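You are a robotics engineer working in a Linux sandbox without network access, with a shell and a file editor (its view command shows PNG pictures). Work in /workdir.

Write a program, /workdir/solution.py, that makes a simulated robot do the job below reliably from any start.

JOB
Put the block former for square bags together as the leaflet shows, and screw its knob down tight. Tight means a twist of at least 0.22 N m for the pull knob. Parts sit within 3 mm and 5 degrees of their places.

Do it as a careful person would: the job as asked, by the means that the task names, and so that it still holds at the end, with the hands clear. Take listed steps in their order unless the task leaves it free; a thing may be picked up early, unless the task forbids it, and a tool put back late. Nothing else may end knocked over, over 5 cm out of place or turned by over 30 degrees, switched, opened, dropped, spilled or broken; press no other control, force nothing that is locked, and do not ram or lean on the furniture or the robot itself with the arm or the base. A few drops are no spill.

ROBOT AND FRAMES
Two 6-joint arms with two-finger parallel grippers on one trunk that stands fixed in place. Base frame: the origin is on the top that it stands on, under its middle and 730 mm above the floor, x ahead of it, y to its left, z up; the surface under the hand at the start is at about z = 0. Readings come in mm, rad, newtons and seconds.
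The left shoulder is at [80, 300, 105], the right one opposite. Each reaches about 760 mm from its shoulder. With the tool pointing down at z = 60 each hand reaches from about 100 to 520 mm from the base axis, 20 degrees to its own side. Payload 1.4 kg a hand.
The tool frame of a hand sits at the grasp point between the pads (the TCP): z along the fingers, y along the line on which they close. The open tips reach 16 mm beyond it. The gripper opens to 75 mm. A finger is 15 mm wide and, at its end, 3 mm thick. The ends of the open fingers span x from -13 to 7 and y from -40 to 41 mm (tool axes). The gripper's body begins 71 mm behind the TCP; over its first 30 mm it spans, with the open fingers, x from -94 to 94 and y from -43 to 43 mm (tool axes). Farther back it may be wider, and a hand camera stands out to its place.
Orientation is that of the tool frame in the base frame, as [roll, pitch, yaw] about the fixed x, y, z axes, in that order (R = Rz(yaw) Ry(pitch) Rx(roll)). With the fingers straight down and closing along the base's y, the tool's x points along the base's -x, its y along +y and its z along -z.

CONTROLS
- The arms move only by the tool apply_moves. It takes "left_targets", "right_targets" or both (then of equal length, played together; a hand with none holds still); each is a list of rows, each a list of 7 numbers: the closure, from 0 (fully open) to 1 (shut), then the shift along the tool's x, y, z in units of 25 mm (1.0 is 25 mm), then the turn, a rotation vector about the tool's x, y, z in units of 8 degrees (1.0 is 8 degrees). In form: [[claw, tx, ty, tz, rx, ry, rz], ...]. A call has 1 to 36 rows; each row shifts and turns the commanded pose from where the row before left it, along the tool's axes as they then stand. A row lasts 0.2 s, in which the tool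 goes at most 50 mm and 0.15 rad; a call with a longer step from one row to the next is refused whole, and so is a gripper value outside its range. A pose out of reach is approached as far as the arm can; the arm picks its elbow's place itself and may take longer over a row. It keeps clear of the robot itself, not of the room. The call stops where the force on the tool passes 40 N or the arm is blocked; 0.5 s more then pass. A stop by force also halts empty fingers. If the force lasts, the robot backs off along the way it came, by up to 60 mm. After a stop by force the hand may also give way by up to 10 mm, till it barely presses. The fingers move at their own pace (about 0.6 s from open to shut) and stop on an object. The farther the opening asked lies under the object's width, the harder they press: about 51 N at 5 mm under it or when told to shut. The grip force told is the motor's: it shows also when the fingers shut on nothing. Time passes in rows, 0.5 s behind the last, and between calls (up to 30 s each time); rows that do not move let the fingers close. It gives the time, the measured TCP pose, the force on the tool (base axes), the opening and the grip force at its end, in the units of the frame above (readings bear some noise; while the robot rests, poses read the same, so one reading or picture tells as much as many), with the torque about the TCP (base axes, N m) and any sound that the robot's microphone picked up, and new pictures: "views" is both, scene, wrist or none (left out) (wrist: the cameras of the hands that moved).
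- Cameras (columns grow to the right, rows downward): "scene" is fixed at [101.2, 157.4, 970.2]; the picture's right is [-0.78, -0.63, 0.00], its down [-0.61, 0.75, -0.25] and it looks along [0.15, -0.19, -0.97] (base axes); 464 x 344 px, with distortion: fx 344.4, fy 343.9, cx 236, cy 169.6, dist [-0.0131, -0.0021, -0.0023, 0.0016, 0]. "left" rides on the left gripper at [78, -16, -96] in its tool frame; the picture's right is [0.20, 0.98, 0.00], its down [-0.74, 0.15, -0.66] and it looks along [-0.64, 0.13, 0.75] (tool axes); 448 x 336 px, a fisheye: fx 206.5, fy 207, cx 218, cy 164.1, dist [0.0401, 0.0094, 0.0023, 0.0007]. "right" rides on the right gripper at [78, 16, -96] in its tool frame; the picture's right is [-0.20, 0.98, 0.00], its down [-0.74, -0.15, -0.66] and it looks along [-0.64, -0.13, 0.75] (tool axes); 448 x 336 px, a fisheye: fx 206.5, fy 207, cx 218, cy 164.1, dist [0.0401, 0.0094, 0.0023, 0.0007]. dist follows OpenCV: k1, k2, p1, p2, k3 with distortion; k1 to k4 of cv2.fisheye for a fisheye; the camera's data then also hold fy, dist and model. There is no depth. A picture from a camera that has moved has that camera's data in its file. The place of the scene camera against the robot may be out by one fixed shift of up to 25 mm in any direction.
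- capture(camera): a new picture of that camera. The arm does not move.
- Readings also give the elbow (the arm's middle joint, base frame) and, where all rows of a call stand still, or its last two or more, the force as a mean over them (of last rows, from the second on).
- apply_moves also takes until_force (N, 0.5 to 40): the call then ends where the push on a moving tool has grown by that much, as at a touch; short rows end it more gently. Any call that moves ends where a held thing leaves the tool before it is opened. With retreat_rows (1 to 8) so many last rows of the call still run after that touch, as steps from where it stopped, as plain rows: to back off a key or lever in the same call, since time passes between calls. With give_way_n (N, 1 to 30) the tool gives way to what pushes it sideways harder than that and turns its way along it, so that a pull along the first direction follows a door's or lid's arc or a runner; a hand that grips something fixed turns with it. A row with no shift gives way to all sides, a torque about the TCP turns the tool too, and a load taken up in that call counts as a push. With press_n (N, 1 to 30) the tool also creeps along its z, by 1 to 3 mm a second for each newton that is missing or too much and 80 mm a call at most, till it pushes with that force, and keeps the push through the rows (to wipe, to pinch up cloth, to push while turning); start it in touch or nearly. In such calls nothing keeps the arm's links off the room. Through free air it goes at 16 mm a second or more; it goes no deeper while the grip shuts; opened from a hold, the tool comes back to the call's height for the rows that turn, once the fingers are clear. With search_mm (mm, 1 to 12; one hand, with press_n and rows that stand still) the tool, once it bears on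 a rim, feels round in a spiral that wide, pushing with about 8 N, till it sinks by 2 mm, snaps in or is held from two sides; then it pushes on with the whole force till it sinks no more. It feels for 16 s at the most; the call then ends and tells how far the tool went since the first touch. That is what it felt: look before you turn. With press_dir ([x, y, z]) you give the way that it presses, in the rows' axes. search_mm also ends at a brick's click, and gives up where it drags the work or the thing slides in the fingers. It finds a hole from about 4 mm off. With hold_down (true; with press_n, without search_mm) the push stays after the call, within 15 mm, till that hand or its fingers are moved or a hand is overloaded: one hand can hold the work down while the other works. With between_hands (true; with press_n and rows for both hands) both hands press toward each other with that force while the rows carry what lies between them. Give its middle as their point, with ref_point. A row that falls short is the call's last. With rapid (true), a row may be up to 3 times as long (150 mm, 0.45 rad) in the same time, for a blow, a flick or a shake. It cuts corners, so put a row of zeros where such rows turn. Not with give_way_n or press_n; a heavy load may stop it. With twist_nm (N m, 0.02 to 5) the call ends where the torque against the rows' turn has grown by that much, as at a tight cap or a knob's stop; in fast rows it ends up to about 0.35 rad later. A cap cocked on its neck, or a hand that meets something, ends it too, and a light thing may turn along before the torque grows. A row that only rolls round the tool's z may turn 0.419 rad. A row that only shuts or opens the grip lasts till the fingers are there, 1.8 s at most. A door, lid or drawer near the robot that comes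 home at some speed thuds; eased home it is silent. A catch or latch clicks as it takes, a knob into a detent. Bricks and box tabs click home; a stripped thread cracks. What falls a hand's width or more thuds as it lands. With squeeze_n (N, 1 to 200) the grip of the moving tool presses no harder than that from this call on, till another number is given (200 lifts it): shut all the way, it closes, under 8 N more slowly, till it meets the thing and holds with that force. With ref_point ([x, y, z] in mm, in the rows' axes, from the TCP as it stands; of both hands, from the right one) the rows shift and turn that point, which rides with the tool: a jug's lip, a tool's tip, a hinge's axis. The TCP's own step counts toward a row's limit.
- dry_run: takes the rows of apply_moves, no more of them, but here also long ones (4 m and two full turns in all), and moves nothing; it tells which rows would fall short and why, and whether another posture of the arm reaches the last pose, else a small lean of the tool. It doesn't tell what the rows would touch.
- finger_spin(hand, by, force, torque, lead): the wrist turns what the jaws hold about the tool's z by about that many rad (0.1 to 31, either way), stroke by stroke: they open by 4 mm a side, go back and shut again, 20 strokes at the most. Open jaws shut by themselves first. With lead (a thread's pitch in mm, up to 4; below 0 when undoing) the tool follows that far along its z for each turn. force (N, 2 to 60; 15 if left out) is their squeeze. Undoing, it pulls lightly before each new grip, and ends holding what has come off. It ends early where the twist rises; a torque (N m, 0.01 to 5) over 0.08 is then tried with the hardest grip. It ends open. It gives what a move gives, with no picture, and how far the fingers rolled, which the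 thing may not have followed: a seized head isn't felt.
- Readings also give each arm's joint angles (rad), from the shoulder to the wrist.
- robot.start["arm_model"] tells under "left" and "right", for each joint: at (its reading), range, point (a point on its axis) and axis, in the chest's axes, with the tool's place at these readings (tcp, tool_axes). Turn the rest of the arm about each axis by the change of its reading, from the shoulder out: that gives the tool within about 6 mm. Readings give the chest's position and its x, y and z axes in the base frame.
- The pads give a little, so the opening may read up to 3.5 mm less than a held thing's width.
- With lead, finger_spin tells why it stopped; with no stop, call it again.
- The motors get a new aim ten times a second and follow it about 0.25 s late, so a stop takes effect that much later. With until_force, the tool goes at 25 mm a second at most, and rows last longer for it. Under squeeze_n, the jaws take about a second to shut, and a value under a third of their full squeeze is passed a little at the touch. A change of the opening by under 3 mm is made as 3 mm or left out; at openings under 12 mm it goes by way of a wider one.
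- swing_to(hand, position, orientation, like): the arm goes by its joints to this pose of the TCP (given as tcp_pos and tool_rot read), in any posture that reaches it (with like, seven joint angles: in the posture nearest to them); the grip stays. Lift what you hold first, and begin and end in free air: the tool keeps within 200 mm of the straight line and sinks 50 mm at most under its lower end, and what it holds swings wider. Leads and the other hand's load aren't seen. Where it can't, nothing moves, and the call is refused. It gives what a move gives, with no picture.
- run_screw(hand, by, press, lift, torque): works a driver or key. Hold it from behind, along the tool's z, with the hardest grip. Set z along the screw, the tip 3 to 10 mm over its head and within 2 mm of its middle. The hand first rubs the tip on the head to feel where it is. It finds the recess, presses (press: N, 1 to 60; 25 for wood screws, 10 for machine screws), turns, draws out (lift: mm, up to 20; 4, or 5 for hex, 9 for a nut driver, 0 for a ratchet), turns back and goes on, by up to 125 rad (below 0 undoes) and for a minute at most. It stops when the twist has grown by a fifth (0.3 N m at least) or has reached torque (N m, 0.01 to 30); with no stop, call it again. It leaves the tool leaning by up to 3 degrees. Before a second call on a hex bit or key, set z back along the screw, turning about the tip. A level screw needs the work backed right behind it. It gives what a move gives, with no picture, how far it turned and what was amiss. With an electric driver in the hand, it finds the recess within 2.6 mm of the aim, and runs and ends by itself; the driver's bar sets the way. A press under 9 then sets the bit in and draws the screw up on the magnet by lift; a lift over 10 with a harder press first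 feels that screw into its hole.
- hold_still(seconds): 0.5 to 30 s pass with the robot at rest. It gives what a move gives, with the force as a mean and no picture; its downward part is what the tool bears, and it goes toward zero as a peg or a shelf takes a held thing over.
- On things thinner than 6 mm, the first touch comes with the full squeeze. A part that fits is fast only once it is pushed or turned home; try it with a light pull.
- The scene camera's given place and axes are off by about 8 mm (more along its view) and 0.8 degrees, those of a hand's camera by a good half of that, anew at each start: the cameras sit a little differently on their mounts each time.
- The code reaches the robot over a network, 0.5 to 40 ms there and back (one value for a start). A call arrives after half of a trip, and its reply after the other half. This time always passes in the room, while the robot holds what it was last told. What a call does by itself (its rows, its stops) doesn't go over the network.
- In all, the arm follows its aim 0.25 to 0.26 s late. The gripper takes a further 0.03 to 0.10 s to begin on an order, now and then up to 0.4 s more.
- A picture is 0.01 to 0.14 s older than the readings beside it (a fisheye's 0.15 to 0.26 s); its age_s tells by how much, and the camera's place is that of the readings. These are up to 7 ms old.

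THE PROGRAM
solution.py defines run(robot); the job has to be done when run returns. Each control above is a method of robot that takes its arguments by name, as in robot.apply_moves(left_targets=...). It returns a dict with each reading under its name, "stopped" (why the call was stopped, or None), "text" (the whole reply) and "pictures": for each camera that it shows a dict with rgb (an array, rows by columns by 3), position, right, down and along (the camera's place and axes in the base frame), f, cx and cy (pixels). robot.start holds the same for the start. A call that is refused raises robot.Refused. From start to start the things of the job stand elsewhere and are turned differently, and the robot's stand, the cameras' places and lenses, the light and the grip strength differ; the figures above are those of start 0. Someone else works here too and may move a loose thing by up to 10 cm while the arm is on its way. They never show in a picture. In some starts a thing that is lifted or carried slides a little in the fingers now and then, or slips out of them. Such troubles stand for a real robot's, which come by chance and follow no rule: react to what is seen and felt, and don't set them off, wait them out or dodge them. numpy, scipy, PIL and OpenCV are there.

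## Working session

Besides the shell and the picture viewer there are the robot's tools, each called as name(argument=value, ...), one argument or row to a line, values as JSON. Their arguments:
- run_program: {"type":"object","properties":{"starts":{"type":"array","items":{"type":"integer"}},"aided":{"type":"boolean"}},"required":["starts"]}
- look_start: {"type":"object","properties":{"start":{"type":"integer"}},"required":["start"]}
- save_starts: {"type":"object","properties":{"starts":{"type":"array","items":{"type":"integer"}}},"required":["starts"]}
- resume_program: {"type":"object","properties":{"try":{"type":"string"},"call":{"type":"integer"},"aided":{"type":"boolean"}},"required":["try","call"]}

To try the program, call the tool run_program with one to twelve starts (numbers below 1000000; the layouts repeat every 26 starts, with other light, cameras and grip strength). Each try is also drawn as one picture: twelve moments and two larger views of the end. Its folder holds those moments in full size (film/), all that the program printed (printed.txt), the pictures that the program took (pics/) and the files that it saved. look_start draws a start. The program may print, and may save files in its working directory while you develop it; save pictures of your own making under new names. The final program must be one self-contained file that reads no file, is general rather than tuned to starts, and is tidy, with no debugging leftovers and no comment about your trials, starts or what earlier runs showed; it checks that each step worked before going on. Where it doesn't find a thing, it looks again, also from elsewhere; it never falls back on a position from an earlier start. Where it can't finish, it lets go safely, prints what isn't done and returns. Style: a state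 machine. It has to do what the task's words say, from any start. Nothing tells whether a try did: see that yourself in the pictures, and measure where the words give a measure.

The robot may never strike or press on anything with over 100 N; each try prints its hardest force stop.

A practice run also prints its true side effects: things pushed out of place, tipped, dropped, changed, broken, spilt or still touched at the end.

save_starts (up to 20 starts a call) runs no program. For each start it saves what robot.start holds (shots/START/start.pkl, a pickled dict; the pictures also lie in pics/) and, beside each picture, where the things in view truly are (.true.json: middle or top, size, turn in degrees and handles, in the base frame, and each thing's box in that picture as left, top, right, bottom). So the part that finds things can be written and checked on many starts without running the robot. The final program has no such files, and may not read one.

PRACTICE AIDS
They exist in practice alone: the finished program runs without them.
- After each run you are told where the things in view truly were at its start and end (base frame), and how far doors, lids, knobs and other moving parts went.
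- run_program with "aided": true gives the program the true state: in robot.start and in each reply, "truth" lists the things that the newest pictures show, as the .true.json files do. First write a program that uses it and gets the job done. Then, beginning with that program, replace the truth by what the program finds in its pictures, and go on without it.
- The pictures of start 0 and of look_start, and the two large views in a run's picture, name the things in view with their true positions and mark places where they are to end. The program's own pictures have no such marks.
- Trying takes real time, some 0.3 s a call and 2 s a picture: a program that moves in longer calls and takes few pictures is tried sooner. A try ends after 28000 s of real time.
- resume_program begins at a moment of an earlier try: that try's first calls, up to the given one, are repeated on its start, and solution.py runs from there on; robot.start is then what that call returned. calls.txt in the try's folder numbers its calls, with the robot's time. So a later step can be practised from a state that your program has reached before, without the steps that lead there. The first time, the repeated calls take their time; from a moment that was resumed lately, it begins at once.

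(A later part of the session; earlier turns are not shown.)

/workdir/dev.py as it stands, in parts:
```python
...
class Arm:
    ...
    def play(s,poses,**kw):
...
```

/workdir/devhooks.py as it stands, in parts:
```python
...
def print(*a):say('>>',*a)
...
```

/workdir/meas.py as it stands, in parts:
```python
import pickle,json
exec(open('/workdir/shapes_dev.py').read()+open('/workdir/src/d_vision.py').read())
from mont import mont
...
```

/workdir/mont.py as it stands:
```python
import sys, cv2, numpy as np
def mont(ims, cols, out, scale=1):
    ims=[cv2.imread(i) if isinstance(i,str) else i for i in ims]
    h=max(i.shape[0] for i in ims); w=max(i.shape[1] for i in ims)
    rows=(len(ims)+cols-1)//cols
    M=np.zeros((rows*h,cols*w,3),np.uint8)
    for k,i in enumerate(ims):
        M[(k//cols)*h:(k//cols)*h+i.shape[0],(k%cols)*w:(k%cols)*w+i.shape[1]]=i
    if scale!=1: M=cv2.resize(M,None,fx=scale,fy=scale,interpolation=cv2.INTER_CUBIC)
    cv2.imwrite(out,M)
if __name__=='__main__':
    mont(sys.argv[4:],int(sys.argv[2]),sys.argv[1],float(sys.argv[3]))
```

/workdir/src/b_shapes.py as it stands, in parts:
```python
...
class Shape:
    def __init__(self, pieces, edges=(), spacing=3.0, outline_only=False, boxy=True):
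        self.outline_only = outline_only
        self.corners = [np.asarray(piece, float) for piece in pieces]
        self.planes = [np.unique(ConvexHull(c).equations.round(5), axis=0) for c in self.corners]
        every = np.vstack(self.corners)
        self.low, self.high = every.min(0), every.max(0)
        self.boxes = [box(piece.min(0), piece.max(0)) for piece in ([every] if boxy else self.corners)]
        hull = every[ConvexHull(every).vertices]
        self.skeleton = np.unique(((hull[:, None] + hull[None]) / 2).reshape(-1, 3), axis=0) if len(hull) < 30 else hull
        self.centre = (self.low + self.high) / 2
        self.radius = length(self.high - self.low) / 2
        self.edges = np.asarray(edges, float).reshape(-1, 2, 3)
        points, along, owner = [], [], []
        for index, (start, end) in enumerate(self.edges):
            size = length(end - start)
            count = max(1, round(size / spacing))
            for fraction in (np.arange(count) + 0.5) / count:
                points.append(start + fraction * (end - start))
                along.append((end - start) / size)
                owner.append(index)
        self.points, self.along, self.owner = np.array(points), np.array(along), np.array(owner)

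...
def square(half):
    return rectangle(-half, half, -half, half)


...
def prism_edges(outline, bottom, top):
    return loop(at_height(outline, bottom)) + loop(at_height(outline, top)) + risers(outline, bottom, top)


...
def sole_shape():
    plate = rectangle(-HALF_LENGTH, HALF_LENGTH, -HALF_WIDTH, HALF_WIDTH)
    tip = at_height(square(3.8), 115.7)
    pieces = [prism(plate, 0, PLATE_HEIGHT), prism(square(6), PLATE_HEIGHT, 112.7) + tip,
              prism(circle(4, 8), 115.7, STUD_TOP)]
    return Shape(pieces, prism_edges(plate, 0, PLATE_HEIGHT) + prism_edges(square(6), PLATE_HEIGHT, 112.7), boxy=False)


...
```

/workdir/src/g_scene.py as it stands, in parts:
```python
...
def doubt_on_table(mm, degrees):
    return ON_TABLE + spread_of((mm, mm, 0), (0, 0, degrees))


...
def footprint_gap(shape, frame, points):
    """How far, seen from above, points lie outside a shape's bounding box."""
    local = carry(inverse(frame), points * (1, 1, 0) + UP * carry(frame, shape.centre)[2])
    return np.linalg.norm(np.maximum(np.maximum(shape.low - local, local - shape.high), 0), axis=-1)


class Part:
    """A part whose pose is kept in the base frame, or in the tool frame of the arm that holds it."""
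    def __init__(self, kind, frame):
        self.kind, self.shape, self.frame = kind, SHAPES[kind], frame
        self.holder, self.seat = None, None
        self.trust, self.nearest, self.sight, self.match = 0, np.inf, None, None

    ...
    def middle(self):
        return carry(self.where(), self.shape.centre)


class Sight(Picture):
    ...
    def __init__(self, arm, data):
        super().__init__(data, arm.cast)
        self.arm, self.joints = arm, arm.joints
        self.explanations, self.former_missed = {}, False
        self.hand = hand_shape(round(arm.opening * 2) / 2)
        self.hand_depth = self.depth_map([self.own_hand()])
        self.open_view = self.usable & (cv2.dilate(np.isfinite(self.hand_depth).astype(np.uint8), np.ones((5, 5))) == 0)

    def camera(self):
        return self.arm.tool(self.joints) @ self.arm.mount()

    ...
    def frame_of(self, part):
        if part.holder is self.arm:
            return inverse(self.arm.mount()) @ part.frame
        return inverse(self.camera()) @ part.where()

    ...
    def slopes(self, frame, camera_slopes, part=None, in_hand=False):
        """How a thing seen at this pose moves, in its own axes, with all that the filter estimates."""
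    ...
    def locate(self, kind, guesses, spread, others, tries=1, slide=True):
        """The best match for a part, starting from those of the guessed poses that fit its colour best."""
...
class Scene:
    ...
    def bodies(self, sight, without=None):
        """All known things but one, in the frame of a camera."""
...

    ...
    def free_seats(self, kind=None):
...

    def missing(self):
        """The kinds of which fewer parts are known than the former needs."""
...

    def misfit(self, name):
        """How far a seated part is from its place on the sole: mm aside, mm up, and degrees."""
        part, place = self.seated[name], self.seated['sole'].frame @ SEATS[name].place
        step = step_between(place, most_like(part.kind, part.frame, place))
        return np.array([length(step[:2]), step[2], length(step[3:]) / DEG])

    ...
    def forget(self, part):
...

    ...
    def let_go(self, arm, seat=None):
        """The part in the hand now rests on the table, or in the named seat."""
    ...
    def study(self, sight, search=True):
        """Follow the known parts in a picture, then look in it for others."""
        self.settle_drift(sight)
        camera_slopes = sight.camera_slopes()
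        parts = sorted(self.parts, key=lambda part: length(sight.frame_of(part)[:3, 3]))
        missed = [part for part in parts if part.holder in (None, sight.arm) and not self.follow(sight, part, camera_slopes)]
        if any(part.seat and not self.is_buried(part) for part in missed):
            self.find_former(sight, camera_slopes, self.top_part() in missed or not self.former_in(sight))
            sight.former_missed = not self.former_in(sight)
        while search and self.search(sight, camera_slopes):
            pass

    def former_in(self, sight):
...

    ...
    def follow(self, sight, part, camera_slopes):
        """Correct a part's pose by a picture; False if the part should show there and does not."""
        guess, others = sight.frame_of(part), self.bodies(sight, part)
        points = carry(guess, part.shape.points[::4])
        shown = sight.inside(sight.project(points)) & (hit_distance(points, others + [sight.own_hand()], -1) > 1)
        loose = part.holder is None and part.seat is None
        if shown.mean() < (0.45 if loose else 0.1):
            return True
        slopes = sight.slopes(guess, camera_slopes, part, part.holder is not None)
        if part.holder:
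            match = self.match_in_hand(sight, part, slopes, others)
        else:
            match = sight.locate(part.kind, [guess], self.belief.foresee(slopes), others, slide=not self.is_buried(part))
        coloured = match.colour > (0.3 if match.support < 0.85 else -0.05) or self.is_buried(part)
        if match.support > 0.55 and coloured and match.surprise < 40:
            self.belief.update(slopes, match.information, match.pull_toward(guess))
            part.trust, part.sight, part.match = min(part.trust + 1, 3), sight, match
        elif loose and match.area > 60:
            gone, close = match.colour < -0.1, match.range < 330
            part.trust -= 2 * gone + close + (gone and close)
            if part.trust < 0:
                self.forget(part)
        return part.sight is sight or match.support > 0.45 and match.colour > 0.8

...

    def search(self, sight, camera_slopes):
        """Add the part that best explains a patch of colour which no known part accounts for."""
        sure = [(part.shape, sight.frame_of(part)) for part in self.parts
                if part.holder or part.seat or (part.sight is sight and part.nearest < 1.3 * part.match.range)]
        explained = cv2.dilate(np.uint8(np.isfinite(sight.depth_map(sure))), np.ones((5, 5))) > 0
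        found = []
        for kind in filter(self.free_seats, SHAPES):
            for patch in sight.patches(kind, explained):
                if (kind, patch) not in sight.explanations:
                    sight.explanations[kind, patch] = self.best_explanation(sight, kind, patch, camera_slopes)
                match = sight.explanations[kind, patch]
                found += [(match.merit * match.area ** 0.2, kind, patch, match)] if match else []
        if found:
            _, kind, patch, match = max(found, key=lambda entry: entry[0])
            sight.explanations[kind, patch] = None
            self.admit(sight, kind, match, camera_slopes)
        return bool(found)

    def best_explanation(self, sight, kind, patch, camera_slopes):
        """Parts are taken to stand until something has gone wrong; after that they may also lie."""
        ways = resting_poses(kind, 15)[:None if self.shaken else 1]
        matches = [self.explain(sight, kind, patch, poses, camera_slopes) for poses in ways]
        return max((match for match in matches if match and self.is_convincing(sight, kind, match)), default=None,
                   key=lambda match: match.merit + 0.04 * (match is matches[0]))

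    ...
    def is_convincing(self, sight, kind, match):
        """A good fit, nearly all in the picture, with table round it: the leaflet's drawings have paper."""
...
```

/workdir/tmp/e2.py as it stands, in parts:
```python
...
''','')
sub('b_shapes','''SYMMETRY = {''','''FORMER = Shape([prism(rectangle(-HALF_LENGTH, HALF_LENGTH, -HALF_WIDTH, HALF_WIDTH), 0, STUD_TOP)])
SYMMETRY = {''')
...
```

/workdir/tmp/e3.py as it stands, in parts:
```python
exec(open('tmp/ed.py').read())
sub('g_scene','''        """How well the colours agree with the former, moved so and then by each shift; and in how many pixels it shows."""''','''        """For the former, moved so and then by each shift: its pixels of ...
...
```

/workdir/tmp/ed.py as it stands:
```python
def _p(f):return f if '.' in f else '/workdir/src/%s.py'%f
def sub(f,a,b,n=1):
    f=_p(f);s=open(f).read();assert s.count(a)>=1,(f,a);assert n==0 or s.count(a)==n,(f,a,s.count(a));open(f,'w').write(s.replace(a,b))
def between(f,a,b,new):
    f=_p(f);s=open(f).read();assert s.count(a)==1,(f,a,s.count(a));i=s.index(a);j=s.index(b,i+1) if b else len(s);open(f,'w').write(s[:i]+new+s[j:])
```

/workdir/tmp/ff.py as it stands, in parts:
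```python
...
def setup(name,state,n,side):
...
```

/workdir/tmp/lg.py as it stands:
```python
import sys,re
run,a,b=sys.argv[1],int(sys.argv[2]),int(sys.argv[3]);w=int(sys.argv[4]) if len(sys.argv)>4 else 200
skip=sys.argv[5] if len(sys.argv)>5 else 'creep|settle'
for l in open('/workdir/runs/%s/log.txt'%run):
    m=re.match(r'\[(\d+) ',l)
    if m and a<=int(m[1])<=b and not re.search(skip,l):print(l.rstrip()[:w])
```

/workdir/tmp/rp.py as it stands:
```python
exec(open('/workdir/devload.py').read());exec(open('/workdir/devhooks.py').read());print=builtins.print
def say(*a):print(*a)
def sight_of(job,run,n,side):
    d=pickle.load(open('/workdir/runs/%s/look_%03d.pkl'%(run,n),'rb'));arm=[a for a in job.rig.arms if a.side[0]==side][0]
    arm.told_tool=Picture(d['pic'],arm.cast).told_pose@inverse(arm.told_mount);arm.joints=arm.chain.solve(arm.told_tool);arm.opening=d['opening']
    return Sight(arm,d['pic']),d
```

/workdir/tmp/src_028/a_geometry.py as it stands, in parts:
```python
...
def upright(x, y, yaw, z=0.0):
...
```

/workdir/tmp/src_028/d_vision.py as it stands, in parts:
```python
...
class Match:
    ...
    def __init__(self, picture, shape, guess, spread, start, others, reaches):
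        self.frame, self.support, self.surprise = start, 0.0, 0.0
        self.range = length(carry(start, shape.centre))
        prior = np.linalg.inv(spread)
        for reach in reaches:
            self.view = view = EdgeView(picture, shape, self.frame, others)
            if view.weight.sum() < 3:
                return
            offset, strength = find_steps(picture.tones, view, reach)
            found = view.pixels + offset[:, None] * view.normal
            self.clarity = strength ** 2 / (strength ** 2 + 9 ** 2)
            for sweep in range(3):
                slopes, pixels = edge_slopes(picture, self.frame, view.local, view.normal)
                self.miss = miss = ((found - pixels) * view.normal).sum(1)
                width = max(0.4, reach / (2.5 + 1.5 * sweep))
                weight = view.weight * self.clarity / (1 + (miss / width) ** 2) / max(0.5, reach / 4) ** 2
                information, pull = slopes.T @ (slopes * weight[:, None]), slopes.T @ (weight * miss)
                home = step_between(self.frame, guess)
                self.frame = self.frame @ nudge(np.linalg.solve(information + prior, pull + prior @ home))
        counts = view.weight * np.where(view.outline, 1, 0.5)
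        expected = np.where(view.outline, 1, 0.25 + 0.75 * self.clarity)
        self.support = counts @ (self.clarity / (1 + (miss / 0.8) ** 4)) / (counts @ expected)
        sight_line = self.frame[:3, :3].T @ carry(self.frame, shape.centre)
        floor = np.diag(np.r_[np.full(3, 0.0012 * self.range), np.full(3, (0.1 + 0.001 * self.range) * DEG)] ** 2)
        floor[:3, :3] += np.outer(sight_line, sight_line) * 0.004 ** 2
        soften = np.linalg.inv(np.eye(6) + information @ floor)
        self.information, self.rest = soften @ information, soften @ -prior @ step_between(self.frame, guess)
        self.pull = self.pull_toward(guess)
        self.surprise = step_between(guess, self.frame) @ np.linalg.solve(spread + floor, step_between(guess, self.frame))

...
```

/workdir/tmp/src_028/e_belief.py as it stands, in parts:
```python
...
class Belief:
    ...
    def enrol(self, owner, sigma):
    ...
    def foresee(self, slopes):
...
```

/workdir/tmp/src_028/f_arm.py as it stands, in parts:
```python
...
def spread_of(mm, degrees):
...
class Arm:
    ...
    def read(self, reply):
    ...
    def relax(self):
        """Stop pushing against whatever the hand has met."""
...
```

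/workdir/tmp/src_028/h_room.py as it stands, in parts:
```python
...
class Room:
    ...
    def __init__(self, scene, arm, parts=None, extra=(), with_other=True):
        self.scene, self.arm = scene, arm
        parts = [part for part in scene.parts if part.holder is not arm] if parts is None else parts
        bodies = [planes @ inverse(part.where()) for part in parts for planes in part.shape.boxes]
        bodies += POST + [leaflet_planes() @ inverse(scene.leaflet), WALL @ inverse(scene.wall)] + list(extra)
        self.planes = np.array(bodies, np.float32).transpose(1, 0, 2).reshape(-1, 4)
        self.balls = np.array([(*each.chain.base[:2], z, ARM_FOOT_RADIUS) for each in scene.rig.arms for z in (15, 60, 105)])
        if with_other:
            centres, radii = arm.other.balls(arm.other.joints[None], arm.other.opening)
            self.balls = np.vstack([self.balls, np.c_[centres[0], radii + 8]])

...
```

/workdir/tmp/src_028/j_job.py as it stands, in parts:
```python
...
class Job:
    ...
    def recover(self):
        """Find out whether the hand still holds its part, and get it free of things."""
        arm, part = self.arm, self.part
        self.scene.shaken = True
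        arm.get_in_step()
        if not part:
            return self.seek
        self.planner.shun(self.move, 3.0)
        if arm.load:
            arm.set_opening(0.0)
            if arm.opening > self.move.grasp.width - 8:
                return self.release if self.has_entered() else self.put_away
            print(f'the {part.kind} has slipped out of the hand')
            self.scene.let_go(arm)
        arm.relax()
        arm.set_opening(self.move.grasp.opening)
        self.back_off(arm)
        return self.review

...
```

View /workdir/tmp/m.png

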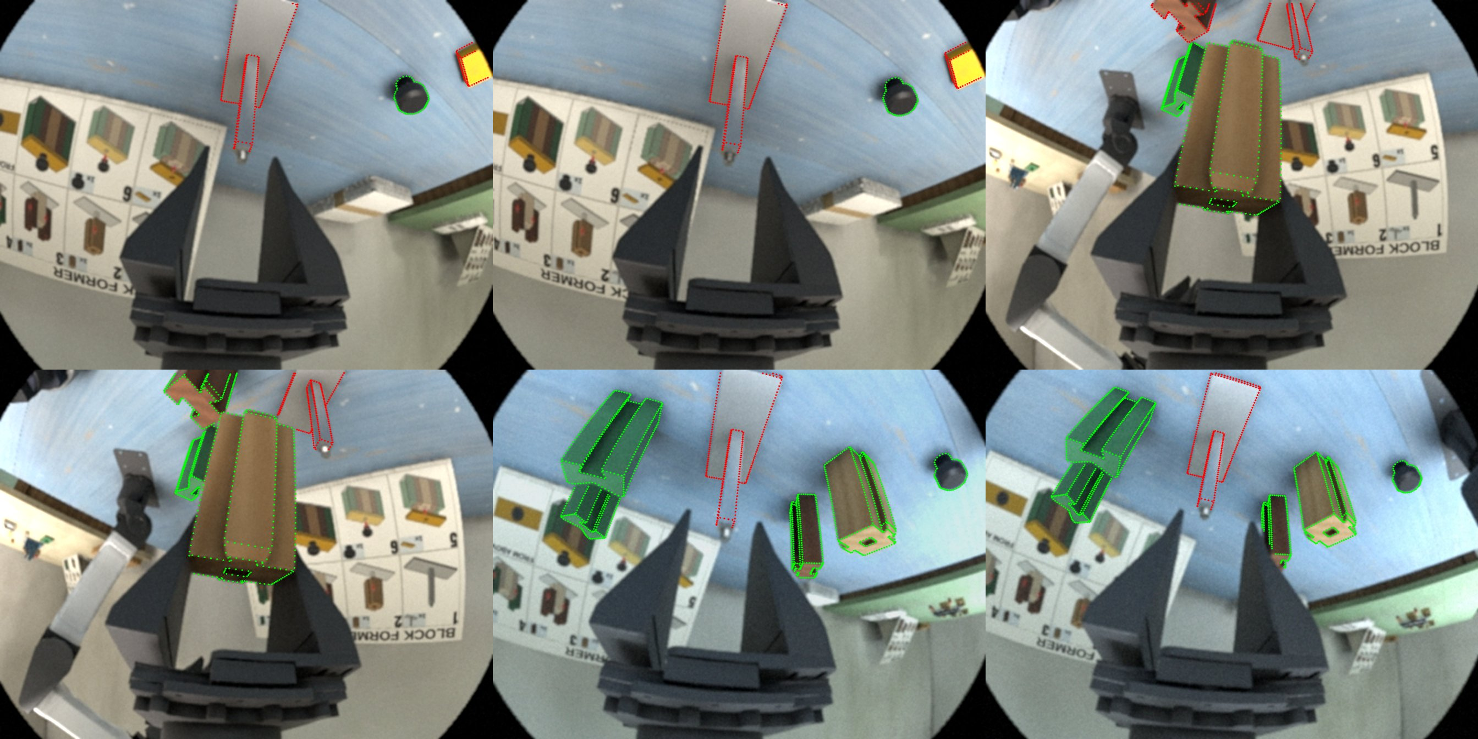

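```bash
cd /workdir; export OMP_NUM_THREADS=1; python3 - <<'EOF'
exec(open('tmp/ed.py').read())
sub('b_shapes','''    def __init__(self, pieces, edges=(), spacing=3.0, outline_only=False, boxy=True):
        self.outline_only = outline_only''','''    def __init__(self, pieces, edges=(), spacing=3.0, outline_only=False, boxy=True, contrast=9.0):
        self.outline_only, self.contrast = outline_only, contrast''')
sub('b_shapes','''    return Shape(pieces, prism_edges(plate, 0, PLATE_HEIGHT) + prism_edges(square(6), PLATE_HEIGHT, 112.7), boxy=False)''','''    edges = prism_edges(plate, 0, PLATE_HEIGHT) + prism_edges(square(6), PLATE_HEIGHT, 112.7)
    return Shape(pieces, edges, boxy=False, contrast=6.0)''')
sub('d_vision','(strength ** 2 + 9 ** 2)','(strength ** 2 + shape.contrast ** 2)')
EOF
cat > tmp/sc.py <<'EOF'
exec(open('/workdir/tmp/ff.py').read().split('if __name__')[0])
def cases(prefix):
    for run in sorted(glob.glob('/workdir/runs/%s*'%prefix)):
        name=run.split('/')[-1];state=None
        for l in open(run+'/log.txt'):
            m=re.match(r'\[(\d+) t\d+\] STATE (\w+)',l)
            if m:state=(int(m[1]),m[2])
            m=re.match(r'\[(\d+) t\d+\] look (\d+) (\w) (.*)',l)
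            if m and 'sol' in m[4] and 'fil=' not in m[4] and 'cor=' not in m[4] and state[1]!='look_around':yield name,state,int(m[2]),m[3]
rng=np.random.default_rng(0);R=[]
for c in cases('028'):
    r=setup(*c)
    if not r:continue
    job,sight,d=r;sc=job.scene
    if 'core' in sc.seated:continue
    p=[p for p in sc.parts if p.kind=='sole'][0]
    if p.holder:continue
    g=sight.frame_of(p);oth=sc.bodies(sight,p);sp=np.diag(doubt_on_table(2,1.5)**2+spread_of(0.8,0.25)**2);row=[]
    a=rng.uniform(0,6.28);bad=g@upright(14*np.cos(a),14*np.sin(a),rng.choice([-1,1])*0.25)
    for con in (9,6,4.5):
        SHAPES['sole'].contrast=con
        for f in (g,bad):
            m=sight.locate('sole',[f],sp,oth);row.append(m.support)
    R.append(row)
R=np.array(R);print(len(R))
for i,con in enumerate((9,6,4.5)):print(con,'good',np.percentile(R[:,2*i],[0,2,5,10,50]).round(2),'bad',np.percentile(R[:,2*i+1],[50,90,95,100]).round(2))
EOF
python3 tmp/sc.py
```

```text
122
9 good [0.   0.   0.   0.47 0.77] bad [0.23 0.44 0.52 0.85]
6 good [0.   0.   0.   0.6  0.86] bad [0.28 0.48 0.56 0.88]
4.5 good [0.   0.   0.   0.67 0.89] bad [0.31 0.52 0.56 0.9 ]
```

```bash
cd /workdir; export OMP_NUM_THREADS=1; cat > tmp/e4.py <<'EOF'
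exec(open('tmp/ed.py').read())
sub('b_shapes','contrast=6.0','contrast=5.5')
sub('g_scene','''        while search and self.search(sight, camera_slopes):''','''        if search and self.former_in(sight):
            self.search_seats(sight, camera_slopes)
        while search and self.search(sight, camera_slopes):''')
sub('g_scene','''    def misfit(self, name):''','''    def doubtful_seats(self):
        """The seats into which a lost part may have dropped, with the pose that it would have there."""
        return [(name, self.seated['sole'].frame @ SEATS[name].place) for name in self.free_seats()
                if SEATS[name].kind in self.missing() and SEATS[name].anchor in self.seated]

    def misfit(self, name):''')
sub('g_scene','''    def search(self, sight, camera_slopes):''','''    def search_seats(self, sight, camera_slopes):
        for name, place in self.doubtful_seats():
            part, doubt = Part(SEATS[name].kind, place), spread_of((2, 2, SEATS[name].play[2] + 1), (0.3, 0.3, 3))
            guess = sight.frame_of(part)
            spread = self.belief.foresee(sight.slopes(guess, camera_slopes)) + np.diag(doubt ** 2)
            match = sight.locate(part.kind, [guess], spread, self.bodies(sight), slide=False)
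            if match.area > 150 and match.support > 0.68 and match.colour > 0.5 and match.surprise < 20:
                part.frame, part.seat, part.sight, part.match = sight.camera() @ match.frame, name, sight, match
                self.belief.enrol(part, doubt)
                self.parts.append(part)
                self.seated[name] = part

    def search(self, sight, camera_slopes):''')
sub('g_scene','''        return max((match for match in matches if match and self.is_convincing(sight, kind, match)), default=None,
                   key=lambda match: match.merit + 0.04 * (match is matches[0]))''','''        near = matches[:1] + [match for match in matches[1:] if match and match.range < 520]
        return max((match for match in near if match and self.is_convincing(sight, kind, match)), default=None,
                   key=lambda match: match.merit + 0.04 * (match is matches[0]))''')
sub('h_room','''        parts = [part for part in scene.parts if part.holder is not arm] if parts is None else parts
''','''        if parts is None:
            parts = [part for part in scene.parts if part.holder is not arm]
            parts += [Part(SEATS[name].kind, place) for name, place in scene.doubtful_seats()]
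''')
sub('j_job','''            self.scene.let_go(arm)
        arm.relax()''','''            self.scene.let_go(arm)
            if self.scene.seated and footprint_gap(FORMER, self.scene.seated['sole'].frame, part.middle()) < 5:
                self.scene.forget(part)
        arm.relax()''')
EOF
python3 tmp/e4.py; grep -l "held thing left" runs/02[4-8]*/log.txt | while read f; do r=$(basename $(dirname $f)); grep -n "held thing left" $f | cut -c1-30 | while read l; do n=${l%%:*}; echo "$r $(head -$n $f | grep STATE | tail -1) $(head -$n $f | grep takes | tail -1 | cut -c1-80)"; done; done; python3 tmp/sm.py 028_start63 028_start70 028_start68
```

```text
024_start35 [394 t704] STATE bring [380 t682] >> the right hand takes the cover to its seat
024_start35 [394 t704] STATE bring [380 t682] >> the right hand takes the cover to its seat
025_start44 [148 t271] STATE bring [134 t249] >> the left hand takes the filler to its seat
025_start44 [148 t271] STATE bring [134 t249] >> the left hand takes the filler to its seat
025_start44 [174 t328] STATE bring [160 t299] >> the left hand takes the filler to its seat
025_start44 [174 t328] STATE bring [160 t299] >> the left hand takes the filler to its seat
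025_start53 [61 t164] STATE set_down [46 t118] >> the left hand takes the sole to its seat
025_start53 [61 t164] STATE set_down [46 t118] >> the left hand takes the sole to its seat
025_start53 [370 t700] STATE bring [355 t670] >> the left hand takes the cover to its seat
025_start53 [370 t700] STATE bring [355 t670] >> the left hand takes the cover to its seat
028_start54 [77 t160] STATE bring [63 t138] >> the left hand takes the core to its seat
028_start54 [77 t160] STATE bring [63 t138] >> the left hand takes the core to its seat
028_start54 [166 t324] STATE bring [152 t300] >> the left hand takes the filler to its seat
028_start54 [166 t324] STATE bring [152 t300] >> the left hand takes the filler to its seat
028_start54 [230 t447] STATE grasp [227 t438] >> the right hand takes the filler to a free spot
028_start54 [230 t447] STATE grasp [227 t438] >> the right hand takes the filler to a free spot
028_start62 [75 t155] STATE bring [61 t135] >> the left hand takes the core to its seat
028_start62 [75 t155] STATE bring [61 t135] >> the left hand takes the core to its seat
028_start63 [129 t281] STATE bring [115 t257] >> the left hand takes the filler to its seat
028_start63 [129 t281] STATE bring [115 t257] >> the left hand takes the filler to its seat
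== 028_start63 37:lSOL 
   40 approach: the sole is not seen where it should be 47:lSOL 71:lCOR 115:lFIL 
   130 bring: the left arm stopped: stopped in row 6 (left hand): the held thing left the tool; the commanded pose is now the measured 
   132 the filler has slipped out of the hand 140:rFIL 
   154 grasp: the filler is not seen in the hand put_away 166:rFIL miss miss miss 302:lFIL~ 327:lFIL 368:lGUS 409:rGUS miss miss 599:rCOV 640:lKNO~ 
   655 grasp: the knob is not seen in the hand put_away 667:lKNO miss miss miss miss T 
   924 The former is put together, and its knob is tight with 0.45 N m. (real 2319 s cpu 234, 13 strokes)
== 028_start68 39:lSOL 63:lCOR miss 143:lFIL 191:lFIL 240:lGUS 285:lGUS 340:rCOV~ 365:rCOV 403:lKNO 
   420 bring: the knob is not seen in the hand put_away 432:rKNO T 
   583 The former is put together, and its knob is tight with 0.46 N m. (real 1392 s cpu 100, 13 strokes)
== 028_start70 39:lSOL 63:lCOR miss 127:lFIL 169:lFIL miss miss miss miss miss 299:lGUS miss 369:lGUS 419:rCOV 455:lKNO~ 480:lKNO T 
   650 The former is put together, and its knob is tight with 0.47 N m. (real 1635 s cpu 114, 14 strokes)
```

```bash
cd /workdir; python3 tmp/lg.py 028_start70 183 300 250 'STATE (align|bring|try)' | sed -E 's/ (sol|gus|cov|kno|fil)=? (FAIL )?s[0-9.]+ c-?[0-9.]+ u[0-9]+,?//g' | cut -c1-200
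```

```text
[183 t326] look 40 l fil* s0.87 c0.96 u1, cor= s0.89 c0.65 u1,
[185 t331] look 41 l fil* s0.88 c0.95 u0, cor= s0.93 c0.91 u1 est [ 36.7  60.3 129.5] yaw -0.1 | true [ 37.2  60.3 128. ] yaw 0 tilt 0
[187 t333] look 42 l fil* s0.90 c0.95 u0, cor= s0.94 c0.93 u4, est [ 35.9  60.4 109.5] yaw -0.1 | true [ 36.9  59.3 108. ] yaw 0 tilt 0
[189 t336]   creep True 2 0.6,0.3,-0.3 -0.3,-0.5,-0.4
[190 t338]   creep True 1 0.4,-1.4,-0.9
[192 t342]   settle miss 0.4 0,1.1,-1.9 0.1,-0,0.8
[193 t343] look 43 l fil* s0.90 c0.93 u0, cor= s0.92 c0.92 u1 est [ 36.9   0.6 105.2] yaw 0.2 | true [ 37.9   1.1 103.9] yaw 0 tilt 0
[193 t343] STATE insert
[195 t346]   creep False 4 2,-1.2,3.4 1.8,-1.1,8.1
[195 t346]   inserted filler left 102.4 misses 0
[196 t347]   creep True 1 -0.3,1,-0.4
[198 t350] look 44 l fil* s0.88 c0.95 u0, cor= s0.90 c0.89 u1, est [ 35.2 -58.8 126.1] yaw -0.2 | true [ 35.4 -58.2 125.9] yaw 0 tilt 0
[200 t353] look 45 l fil* s0.87 c0.95 u0, cor= s0.90 c0.87 u1, est [ 35.  -58.8 110.4] yaw -0.0 | true [ 35.4 -58.2 108.9] yaw 0 tilt 0
[202 t356]   creep True 2 1.2,0.9,-2.5 2.3,1.1,0.9
[203 t357]   creep True 1 0.5,0,-0.4
[211 t375]   settle miss 0.2 1.2,-0.4,-0.3 -0.6,0.5,1.9 0.1,0,-1.5 -0.5,-1.7,3.9 0.5,0.1,-3.5 1.8,0.4,-0.6 -0.5,1.4,-0.2 -0,0.2,-0.1
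[212 t376] look 46 l fil* s0.89 c0.93 u0, cor= s0.92 c0.91 u1 est [ 36.6   0.4 104.4] yaw -0.1 | true [ 36.6   0.5 102.9] yaw 0 tilt 0
[212 t376] STATE insert
[214 t379]   creep False 4 0.5,-1.1,3.1 0.7,-1.3,7.8
[214 t379]   inserted filler left 102.1 misses 1
[215 t380]   creep True 1 0.1,-0.7,0.3
[217 t384] look 47 l fil* s0.89 c0.95 u0, cor= s0.94 c0.94 u0 est [ 38.8  60.5 129.4] yaw -0.2 | true [ 39.   59.8 129. ] yaw 0 tilt 1
[219 t386] look 48 l fil* s0.89 c0.95 u0, cor= s0.94 c0.88 u3, est [ 35.3  60.4 110.3] yaw -0.0 | true [ 36.1  60.5 109.1] yaw 0 tilt 1
[221 t389]   creep True 2 0.1,-2,3.7 -0.7,0.3,1.6
[222 t391]   creep True 1 0,-1.4,-0.6
[228 t403]   settle miss 0.6 0.7,-1.4,1.2 -1.4,0.8,-1.5 0.1,-0.9,3.3 -0.5,0.6,-1.8 1.8,-0.4,3.7 -0.5,0.1,-1.2
[229 t404] look 49 l fil* s0.90 c0.93 u0, cor= s0.92 c0.92 u1 est [ 37.4   0.6 103.5] yaw 0.0 | true [ 37.8   1.1 103. ] yaw 0 tilt 0
[234 t415]   settle miss 0.5 -0.6,0.7,-1.5 0.6,-2.1,0.7 -0.7,0.6,0.7 -0.9,0.7,-3.3 0.1,-0.2,-0.9
[235 t416] look 50 l fil* s0.90 c0.93 u0, cor= s0.93 c0.91 u0 est [ 37.1   1.  103.5] yaw 0.1 | true [ 36.8   1.3 102.9] yaw 0 tilt 0
[235 t416] STATE insert
[237 t419]   creep False 4 -0.1,-0.9,3.1 0.1,-1.1,7.9
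[237 t419]   inserted filler left 102.3 misses 2
[238 t420]   creep True 1 -0.8,1.1,-0.8
[240 t423] look 51 l fil* s0.89 c0.95 u0, cor= s0.93 c0.93 u0 est [ 34.5  58.4 127.9] yaw 0.2 | true [ 34.3  57.9 127.1] yaw 0 tilt 0
[242 t426] look 52 l fil* s0.88 c0.95 u0, cor= s0.91 c0.92 u3, est [ 35.3  57.9 113.6] yaw -0.3 | true [ 36.3  57.3 112.1] yaw -1 tilt 0
[244 t429]   creep True 2 -1.7,-1.1,-1.3 -2.8,0,1.3
[245 t430]   creep True 1 -1.9,-1.1,-1.8
[254 t450]   settle miss 0.6 1,0.2,0.6 0.2,-1.3,1 -1.2,1.3,0.1 -0.6,-0.7,4.1 -1.6,0.7,-3.3 -0.7,-1.5,-1.7 -0.8,0.8,-0.7 1.8,-0.6,1 -0.5,-0.4,-0
[255 t450] look 53 l fil* s0.90 c0.93 u0, cor= s0.92 c0.92 u2 est [ 37.1  -1.  104.7] yaw 0.3 | true [ 37.3  -0.8 103.9] yaw 0 tilt 0
[255 t450] STATE insert
[257 t454]   creep False 4 1,-0.6,3 0.8,-0.5,7.9
[257 t454]   inserted filler left 102.3 misses 3
[258 t455]   creep True 1 -0.5,1.1,1.5
[260 t458] look 54 l fil* s0.89 c0.95 u0, cor= s0.90 c0.92 u0, est [ 33.4  60.4 124. ] yaw 0.3 | true [ 33.8  60.1 123.1] yaw 0 tilt 1
[262 t460] look 55 l fil* s0.89 c0.95 u0, cor= s0.94 c0.92 u0, est [ 34.6  60.5 113.4] yaw 0.0 | true [ 35.7  59.5 112.1] yaw 0 tilt 0
[264 t463]   creep True 2 1.2,-0.6,1.2 0.2,0.9,1.3
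[265 t465]   creep True 1 0.8,1.1,-0.5
[268 t471]   settle miss 0.5 0.8,-0.5,-0.8 1,-0.2,-0.4 -0.5,0.2,-0.9
[269 t472] look 56 l fil* s0.89 c0.92 u0, cor= s0.92 c0.91 u1 est [ 38.2  -0.7 103.3] yaw -0.1 | true [ 38.4  -0.2 102. ] yaw 0 tilt 0
[269 t472] STATE insert
[271 t475]   creep False 4 -0.8,-0.8,2.9 -0.9,-1.2,7.7
[271 t475]   inserted filler left 102.2 misses 4
[272 t476]   creep True 1 -0.4,1,3.2
[274 t479] look 57 l fil* s0.87 c0.95 u0, cor= s0.90 c0.87 u1, est [ 33.6 -63.5 132.4] yaw -0.6 | true [ 33.8 -63.1 131.9] yaw -1 tilt 0
[276 t482] look 58 l fil* s0.87 c0.95 u0, cor= s0.90 c0.85 u4, est [ 33.6 -62.7 113. ] yaw -0.4 | true [ 33.9 -63.1 111.9] yaw -1 tilt 0
[278 t485]   creep True 2 -1.8,1.1,-3.7 0.4,1.6,-1.3
[279 t486]   creep True 1 -0.9,2.6,3.2
[281 t491]   settle miss 0.6 0,-2.1,-0.2 -0.3,-0.4,1.2
[282 t492] look 59 l fil* s0.88 c0.93 u0, cor= s0.91 c0.90 u3 est [ 35.7   0.7 106. ] yaw 0.2 | true [ 35.7   1.7 105. ] yaw 0 tilt 0
[282 t492] STATE insert
[286 t498]   creep True 4 0.2,-0,0.9 -0.4,0.9,0.7 -0.3,0.5,0.9 -0.8,0.4,1.2
[294 t509]   creep False 8 -0.7,-0.7,-0.2 -0.2,-1.4,2 -0.5,-1.7,0.8 -0.5,-0.1,-0.7 -1.1,-0.4,1.5 -0.4,-0.6,-0.8 0.3,-1.6,2.5 -0.1,-1.3,6.3
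[295 t510] look 60 l cor= s0.87 c0.81 u1, fil* s0.62 c0.57 u2 est [36.5 -0.1 -0.1] yaw -0.2 | true [36.4  0.6 -0. ] yaw 0 tilt 0
[295 t510]   inserted filler left 1.5 misses 5
[295 t510] STATE release
[299 t516] look 61 l cor= s0.91 c0.84 u0,
[299 t516]   MISFIT ccor[0.1, 1.5, 0.2] sfil[0.3, 1.3, 0.2] ffil[0.7, 1.5, 0.2] | TRUE fil(-35,-1,56|1) cor(0,0,56|1) fil(36,1,56|1)
[299 t516] STATE plan
[299 t516] >> the left hand takes the gusset to its seat
[299 t516] STATE approach
```

```bash
cd /workdir; python3 mont.py tmp/m.png 3 0.55 $(for c in "63 154" "63 655" "68 420"; do set -- $c; n=$(grep "^\[$2 .*look" runs/028_start$1/log.txt | head -1 | awk '{print $4}'); printf "runs/028_start$1/dbg_%03d.jpg " $n; done); grep "^\[154 .*look" runs/028_start63/log.txt | cut -c1-150;  grep "^\[655 .*look" runs/028_start63/log.txt | cut -c1-150; grep "^\[420 .*look" runs/028_start68/log.txt | cut -c1-150
```

```text
[154 t337] look 36 r fil* FAIL s0.42 c0.73 u3 
[655 t1220] look 120 l kno* FAIL s0.57 c0.60 u1 
[420 t706] look 83 l kno* FAIL s0.50 c0.77 u2, cov= s0.97 c0.98 u2, gus= FAIL s0.00 c-1.31 u0 est [ -1.  -57.5  60.6] yaw -58.9 | true [  0.2 -57.6  5
```

View /workdir/tmp/m.png

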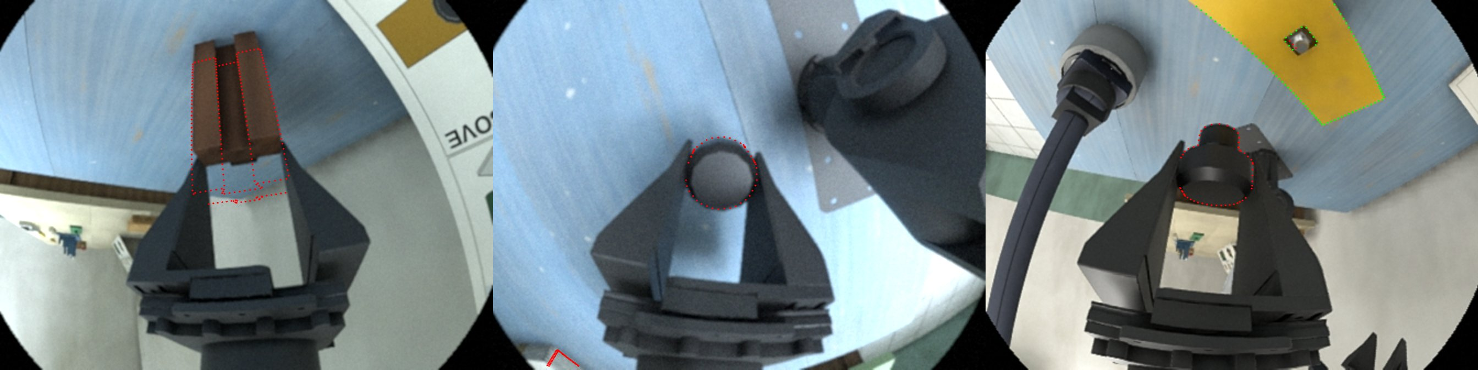

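```bash
cd /workdir; export OMP_NUM_THREADS=1; python3 - <<'EOF'
exec(open('tmp/ed.py').read())
sub('g_scene','''        if match.support > 0.55 and coloured and match.surprise < 40:''','''        if match.support > (0.42 if part.holder and part.kind == 'knob' else 0.55) and coloured and match.surprise < 40:''')
EOF
cat tmp/ins2.py; python3 tmp/lg.py 028_start63 422 600 250 'STATE (align|bring|try)|creep True [12] ' | sed -E 's/ (sol|gus|cov|kno|cor)=? (FAIL )?s[0-9.]+ c-?[0-9.]+ u[0-9]+,?//g' | cut -c1-190 | head -70
```

```text
import sys,re,glob,pickle,numpy as np
np.set_printoptions(precision=2,suppress=True,linewidth=200)
rows=[]
for run in sorted(sum([glob.glob('/workdir/runs/%s*'%a) for a in sys.argv[1:]],[])):
    J={j['call']:j for j in pickle.load(open(run+'/joints.pkl','rb'))}
    L=open(run+'/log.txt').read().split('\n');kind='';last=None
    for i,l in enumerate(L):
        m=re.search(r'>> the (\w+) hand takes the (\w+)',l)
        if m:kind=m[1][0]+m[2][:3];first=True
        m=re.search(r'est \[(.*?)\] yaw (\S+) \| true \[(.*?)\] yaw (\S+) tilt (\S+)',l)
        if m:last=(np.array(m[1].split(),float),float(m[2]),np.array(m[3].split(),float),m[4],m[5])
        if 'STATE insert' in l or 'STATE start_thread' in l:
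            j=i+1;cr=[]
            while 'STATE' not in L[j]:
                if 'creep' in L[j]:cr.append(L[j].split('creep ')[1])
                j+=1
            c=int(l.split()[0][1:])
            if first and last:rows.append((kind[1:],J[c]['after'][2]-.24,run[-2:],c,kind[0],'MISS' if 'try_again' in L[j] else 'ok  ',J[c]['after'][[1,3,4]],last,cr[0].split()[2] if cr else ''))
            first=False
for r in sorted(rows,key=lambda r:r[:2]):print(r[0],'bend %.2f'%r[1],*r[2:7],'est',r[7][0][:2],r[7][1],'true',r[7][2][:2],*r[7][3:],r[8])
[424 t805] look 86 r gus* s0.72 c0.95 u0
[426 t811] look 87 r gus* s0.66 c0.93 u0, fil= s0.82 c0.82 u0 est [ 24.   59.9 128.5] yaw -0.1 | true [ 23.8  59.5 126.7] yaw 0 tilt 2
[428 t814] look 88 r gus* s0.75 c0.94 u0, fil= s0.81 c0.78 u3 est [ 21.1  59.7 102.9] yaw -0.2 | true [ 20.   60.1 101.8] yaw 0 tilt 1
[440 t837]   settle miss 3.3 -0.9,-0,-3.8 2.3,-2,-4 -0.5,-0.6,-4.3 -1.1,-1.8,-3.9 -0.7,-0.8,-2 -0.7,-2,-2.1 0.8,-1.1,-1.7 -1.5,-0.9,-1.4 0.2,-3.3,-4.2
[441 t837] look 89 r gus* s0.71 c0.90 u0, fil= s0.74 c0.84 u1 est [ 20.   -1.4 100.3] yaw 0.5 | true [ 19.2  -1.  100. ] yaw 0 tilt 1
[450 t857]   settle miss 1.9 -1.4,-1.8,-4.1 -0.8,0,-3.8 -2.1,-3.6,-2.8 -1.5,-1.2,-3.8 -1.9,-2.5,-3 -0.5,-1.2,-2.7 -2.8,-3,-4.1 -0.4,-2.9,-2.7 -0.8,-0.5,-3.7
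[451 t858] look 90 r gus* s0.75 c0.93 u0, fil= s0.85 c0.85 u0 est [ 22.7   0.6 100.9] yaw 0.1 | true [ 21.1   1.1 101. ] yaw 0 tilt 1
[460 t876]   settle miss 1.1 -1.3,-2.2,-0.2 -0.9,-2.5,-3.7 -0.3,-1.2,-2.4 -1.6,-3.8,-4.1 -1.3,-3,-4.2 -0.8,-1,-4.3 -1.5,-3.2,-3.3 -0.9,-1.1,-1.9 -0.5,-1,-2
[461 t877] look 91 r gus* s0.76 c0.94 u0, fil= s0.87 c0.85 u0 est [ 21.7   0.4 102.5] yaw 0.0 | true [ 20.2   1.  102. ] yaw 0 tilt 0
[470 t897]   settle miss 1.2 -1.6,-3.3,-4.3 0.6,-2.4,-4.4 -2.7,-1.6,-4.5 0.6,-3.1,-4.4 -1.6,-2.2,-4.5 0.7,-3.7,-1.8 0.5,-2.9,-2.2 -0.9,-0.6,-2.3 -0.6,-0.3,-2.4
[471 t898] look 92 r gus* s0.74 c0.93 u1, fil= s0.67 c0.85 u3 est [ 22.3   0.7 100. ] yaw 0.1 | true [21.3  1.5 99.9] yaw 1 tilt 1
[480 t916]   settle miss 2.6 -1.8,-0.8,-4.6 0.4,-3.1,-2.8 0.4,-1.4,-4.7 -0.4,-1.9,-4.7 -0.7,-1.6,-5.1 -0.8,-1.6,-5.2 -0.7,-1.2,-5.2 -2,-2,-5 -0.8,-1.6,-5.2
[481 t916] look 93 r gus* s0.73 c0.95 u1, fil= s0.77 c0.84 u1 est [21.4  0.9 99.7] yaw 0.3 | true [20.4  1.4 99.9] yaw 1 tilt 1
[490 t936]   settle miss 3.8 -0.1,-1.7,-4.6 -0.5,-0.7,-4.5 -0.1,-1.8,-4.4 -1.1,-3.3,-4.1 0.5,-0.9,-2.2 -1.3,-2.6,-1.9 -1.4,-1.5,-4.4 -0.3,-2.3,-4.8 -2.2,-3.1,-3.3
[491 t936] look 94 r gus* s0.73 c0.93 u0, fil= s0.85 c0.83 u0 est [ 19.6   1.7 101.4] yaw 0.2 | true [ 18.3   2.3 100.9] yaw 0 tilt 1
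[491 t936] STATE insert
[493 t940]   creep False 4 -0.9,-2,2.2 -1.5,-1.4,7.2
[493 t940]   inserted gusset left 101.6 misses 0
[496 t944] look 95 r gus* s0.76 c0.95 u0, fil= s0.82 c0.79 u2 est [ 15.2  62.8 120.5] yaw 0.9 | true [ 15.   62.1 119.9] yaw 0 tilt 2
[498 t947] look 96 r gus* s0.77 c0.95 u0, fil= s0.84 c0.79 u1 est [ 18.1  60.9 109.6] yaw -0.3 | true [ 18.1  60.2 107.9] yaw -1 tilt 1
[510 t970]   settle miss 1.0 -1.4,-3.6,-3.4 -1.6,-1,-6.6 -2.4,-2.3,-4.2 -1.1,-3.1,-7.9 -1.6,-3.1,-6.7 -1.9,-3,-4.1 -1,-3.2,-4.4 -0.6,-2.8,-0.8 0.2,-0.9,-1.3
[511 t971] look 97 r gus* s0.78 c0.94 u2, fil= s0.83 c0.84 u2 est [ 22.6  -1.8 100.4] yaw -0.3 | true [22.6 -1.3 99.9] yaw 0 tilt 1
[520 t989]   settle miss 2.5 -2,-0.7,-4.3 -0.6,-1.7,-4.2 -0.2,-1.4,-4.5 -0.9,-0.8,-4.4 -0.5,-1.7,-4.5 -0.2,-1.2,-4.6 -0.5,-2.3,-4.8 -0.3,-1.4,-5 -0.6,-1.8,-5
[521 t990] look 98 r gus* s0.72 c0.94 u1, fil= s0.80 c0.82 u0 est [20.9  0.7 99.8] yaw 0.0 | true [20.4  1.5 99.9] yaw 0 tilt 1
[530 t1008]   settle miss 2.8 -1.3,-0.9,-4.8 -0.6,-3.7,-4.6 -0.4,-1,-4.9 -0.7,-2.1,-5 -0.8,-2.1,-5 -1,-2.2,-5.1 -0.7,-0.8,-5.1 0.1,-2,-5.3 -1.1,-1.2,-5.7
[531 t1009] look 99 r gus* s0.71 c0.93 u0, fil= s0.65 c0.84 u0 est [21.6  1.  99.6] yaw 0.0 | true [20.4  1.5 99.9] yaw 0 tilt 1
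[540 t1028]   settle miss 2.4 -0.9,-0.1,-4.7 -1.5,-0.9,-4.8 -0.7,-1.8,-4.7 -1.7,-3.2,-4.6 -1.7,-2.4,-4.8 -2.3,-2.7,-4.7 -0.4,-2.5,-4.9 -2,-2.7,-4.6 -1.1,-2.1,-4.9
[541 t1028] look 100 r gus* s0.70 c0.92 u0, fil= s0.71 c0.86 u2 est [ 20.8   1.  100. ] yaw -0.1 | true [20.5  1.5 99.9] yaw 0 tilt 1
[550 t1048]   settle miss 2.2 1.7,-3.6,-3.9 -2.6,-3.1,-4.4 -2.3,-2.6,-4.3 0.5,-1.1,-4.6 -1,-2.9,-4.2 -2.1,-2,-4.3 -0.1,-2.8,-2.4 -2.8,-2.2,-2.4 -0.5,-0.6,-4.3
[551 t1049] look 101 r gus* s0.74 c0.93 u0, fil= s0.76 c0.85 u1 est [ 21.9  -0.3 100.4] yaw 0.2 | true [21.7 -0.4 99.9] yaw 0 tilt 0
[560 t1068]   settle miss 4.4 -1,-4.1,-2.9 -0.8,-3.5,-4.3 -1.2,-3.3,-4.5 -0.6,-2.7,-3.6 -1.1,-2.6,-4.5 -1.4,-3.3,-4.6 -0.6,-2.3,-4.7 -0.7,-1.8,-4.8 -1.6,-4.1,-4.7
[561 t1068] look 102 r gus* s0.71 c0.93 u1, fil= s0.91 c0.82 u0 est [ 19.    1.1 100.1] yaw -0.4 | true [18.6  1.4 99.9] yaw 0 tilt 1
[561 t1068] STATE insert
[563 t1072]   creep False 4 -1.4,-1.6,1.9 -1.1,-1.7,7
[563 t1072]   inserted gusset left 101.6 misses 1
[566 t1075] look 103 r gus* s0.65 c0.92 u0, fil= s0.83 c0.81 u0 est [ 19.2  61.  131.5] yaw 0.7 | true [ 19.2  60.7 129.8] yaw 0 tilt 0
[568 t1078] look 104 r gus* s0.77 c0.94 u0, fil= s0.84 c0.78 u0 est [ 18.4  60.6 107.2] yaw -0.3 | true [ 18.2  60.6 105.8] yaw -1 tilt 1
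[577 t1095]   settle miss 0.4 -0.3,-0.6,-4.2 0.5,-0.5,1.1 -0.6,-1.5,-3.1 -0.6,-1.9,-1.4 -0.5,-1.3,-1.2 -0,-0.3,-0.9
[578 t1096] look 105 r gus* s0.77 c0.92 u0, fil= s0.90 c0.86 u1 est [ 23.    1.  103.5] yaw 0.1 | true [ 22.3   0.8 102.9] yaw 0 tilt 0
[578 t1096] STATE insert
[582 t1102]   creep True 4 -0.6,-0.3,-0.8 0.6,-0.1,0.5 -0.1,-0,-0.3 -0.6,0.5,-0.8
[590 t1112]   creep False 8 -0.5,0.7,0.9 0.3,1,-0.7 -0.2,1.5,-0.7 1.2,1.8,-0.1 0.3,1.6,-0.6 0.7,1.5,0.2 0.2,2,2.3 0.2,2.1,7.2
[591 t1113] look 106 r fil= s0.74 c0.83 u3, fil= s0.63 c0.83 u0, gus* s0.81 c0.59 u2 est [22.4 -0.4 -0.5] yaw 0.1 | true [22.   0.2 -0.1] yaw 0 tilt 1
[591 t1113]   inserted gusset left 1.1 misses 2
[591 t1113] STATE release
[595 t1119] look 107 r fil= s0.80 c0.81 u2, fil= s0.73 c0.87 u1,
[595 t1119]   MISFIT ccor[0.0, 1.4, 0.9] sfil[0.9, 1.1, 0.7] ffil[0.8, 0.4, 1.1] fgus[1.4, 0.1, 1.2] sgus[1.7, -0.1, 0.4] | TRUE gus(-57,2,56|-1) fil(-36,1,56|-2) cor(0,0,56|-2) fil(35,-1,56
[595 t1119] STATE plan
[595 t1119] STATE inspect
[597 t1122] look 108 r fil= s0.73 c0.55 u1, fil= s0.80 c0.43 u0,
[599 t1127] look 109 r fil= s0.75 c0.74 u2, fil= s0.71 c0.73 u0,
[599 t1127]   MISFIT ccor[0.2, 1.4, 0.5] sfil[0.6, 1.1, 0.3] ffil[0.5, 0.5, 0.7] fgus[0.7, 0.3, 0.1] sgus[1.2, 0.0, 0.2] | TRUE gus(-57,2,56|-1) fil(-36,1,56|-2) cor(0,0,56|-2) fil(35,-1,56|
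[599 t1127] STATE plan
[599 t1127] >> the right hand takes the cover to its seat
[599 t1127] STATE approach
```

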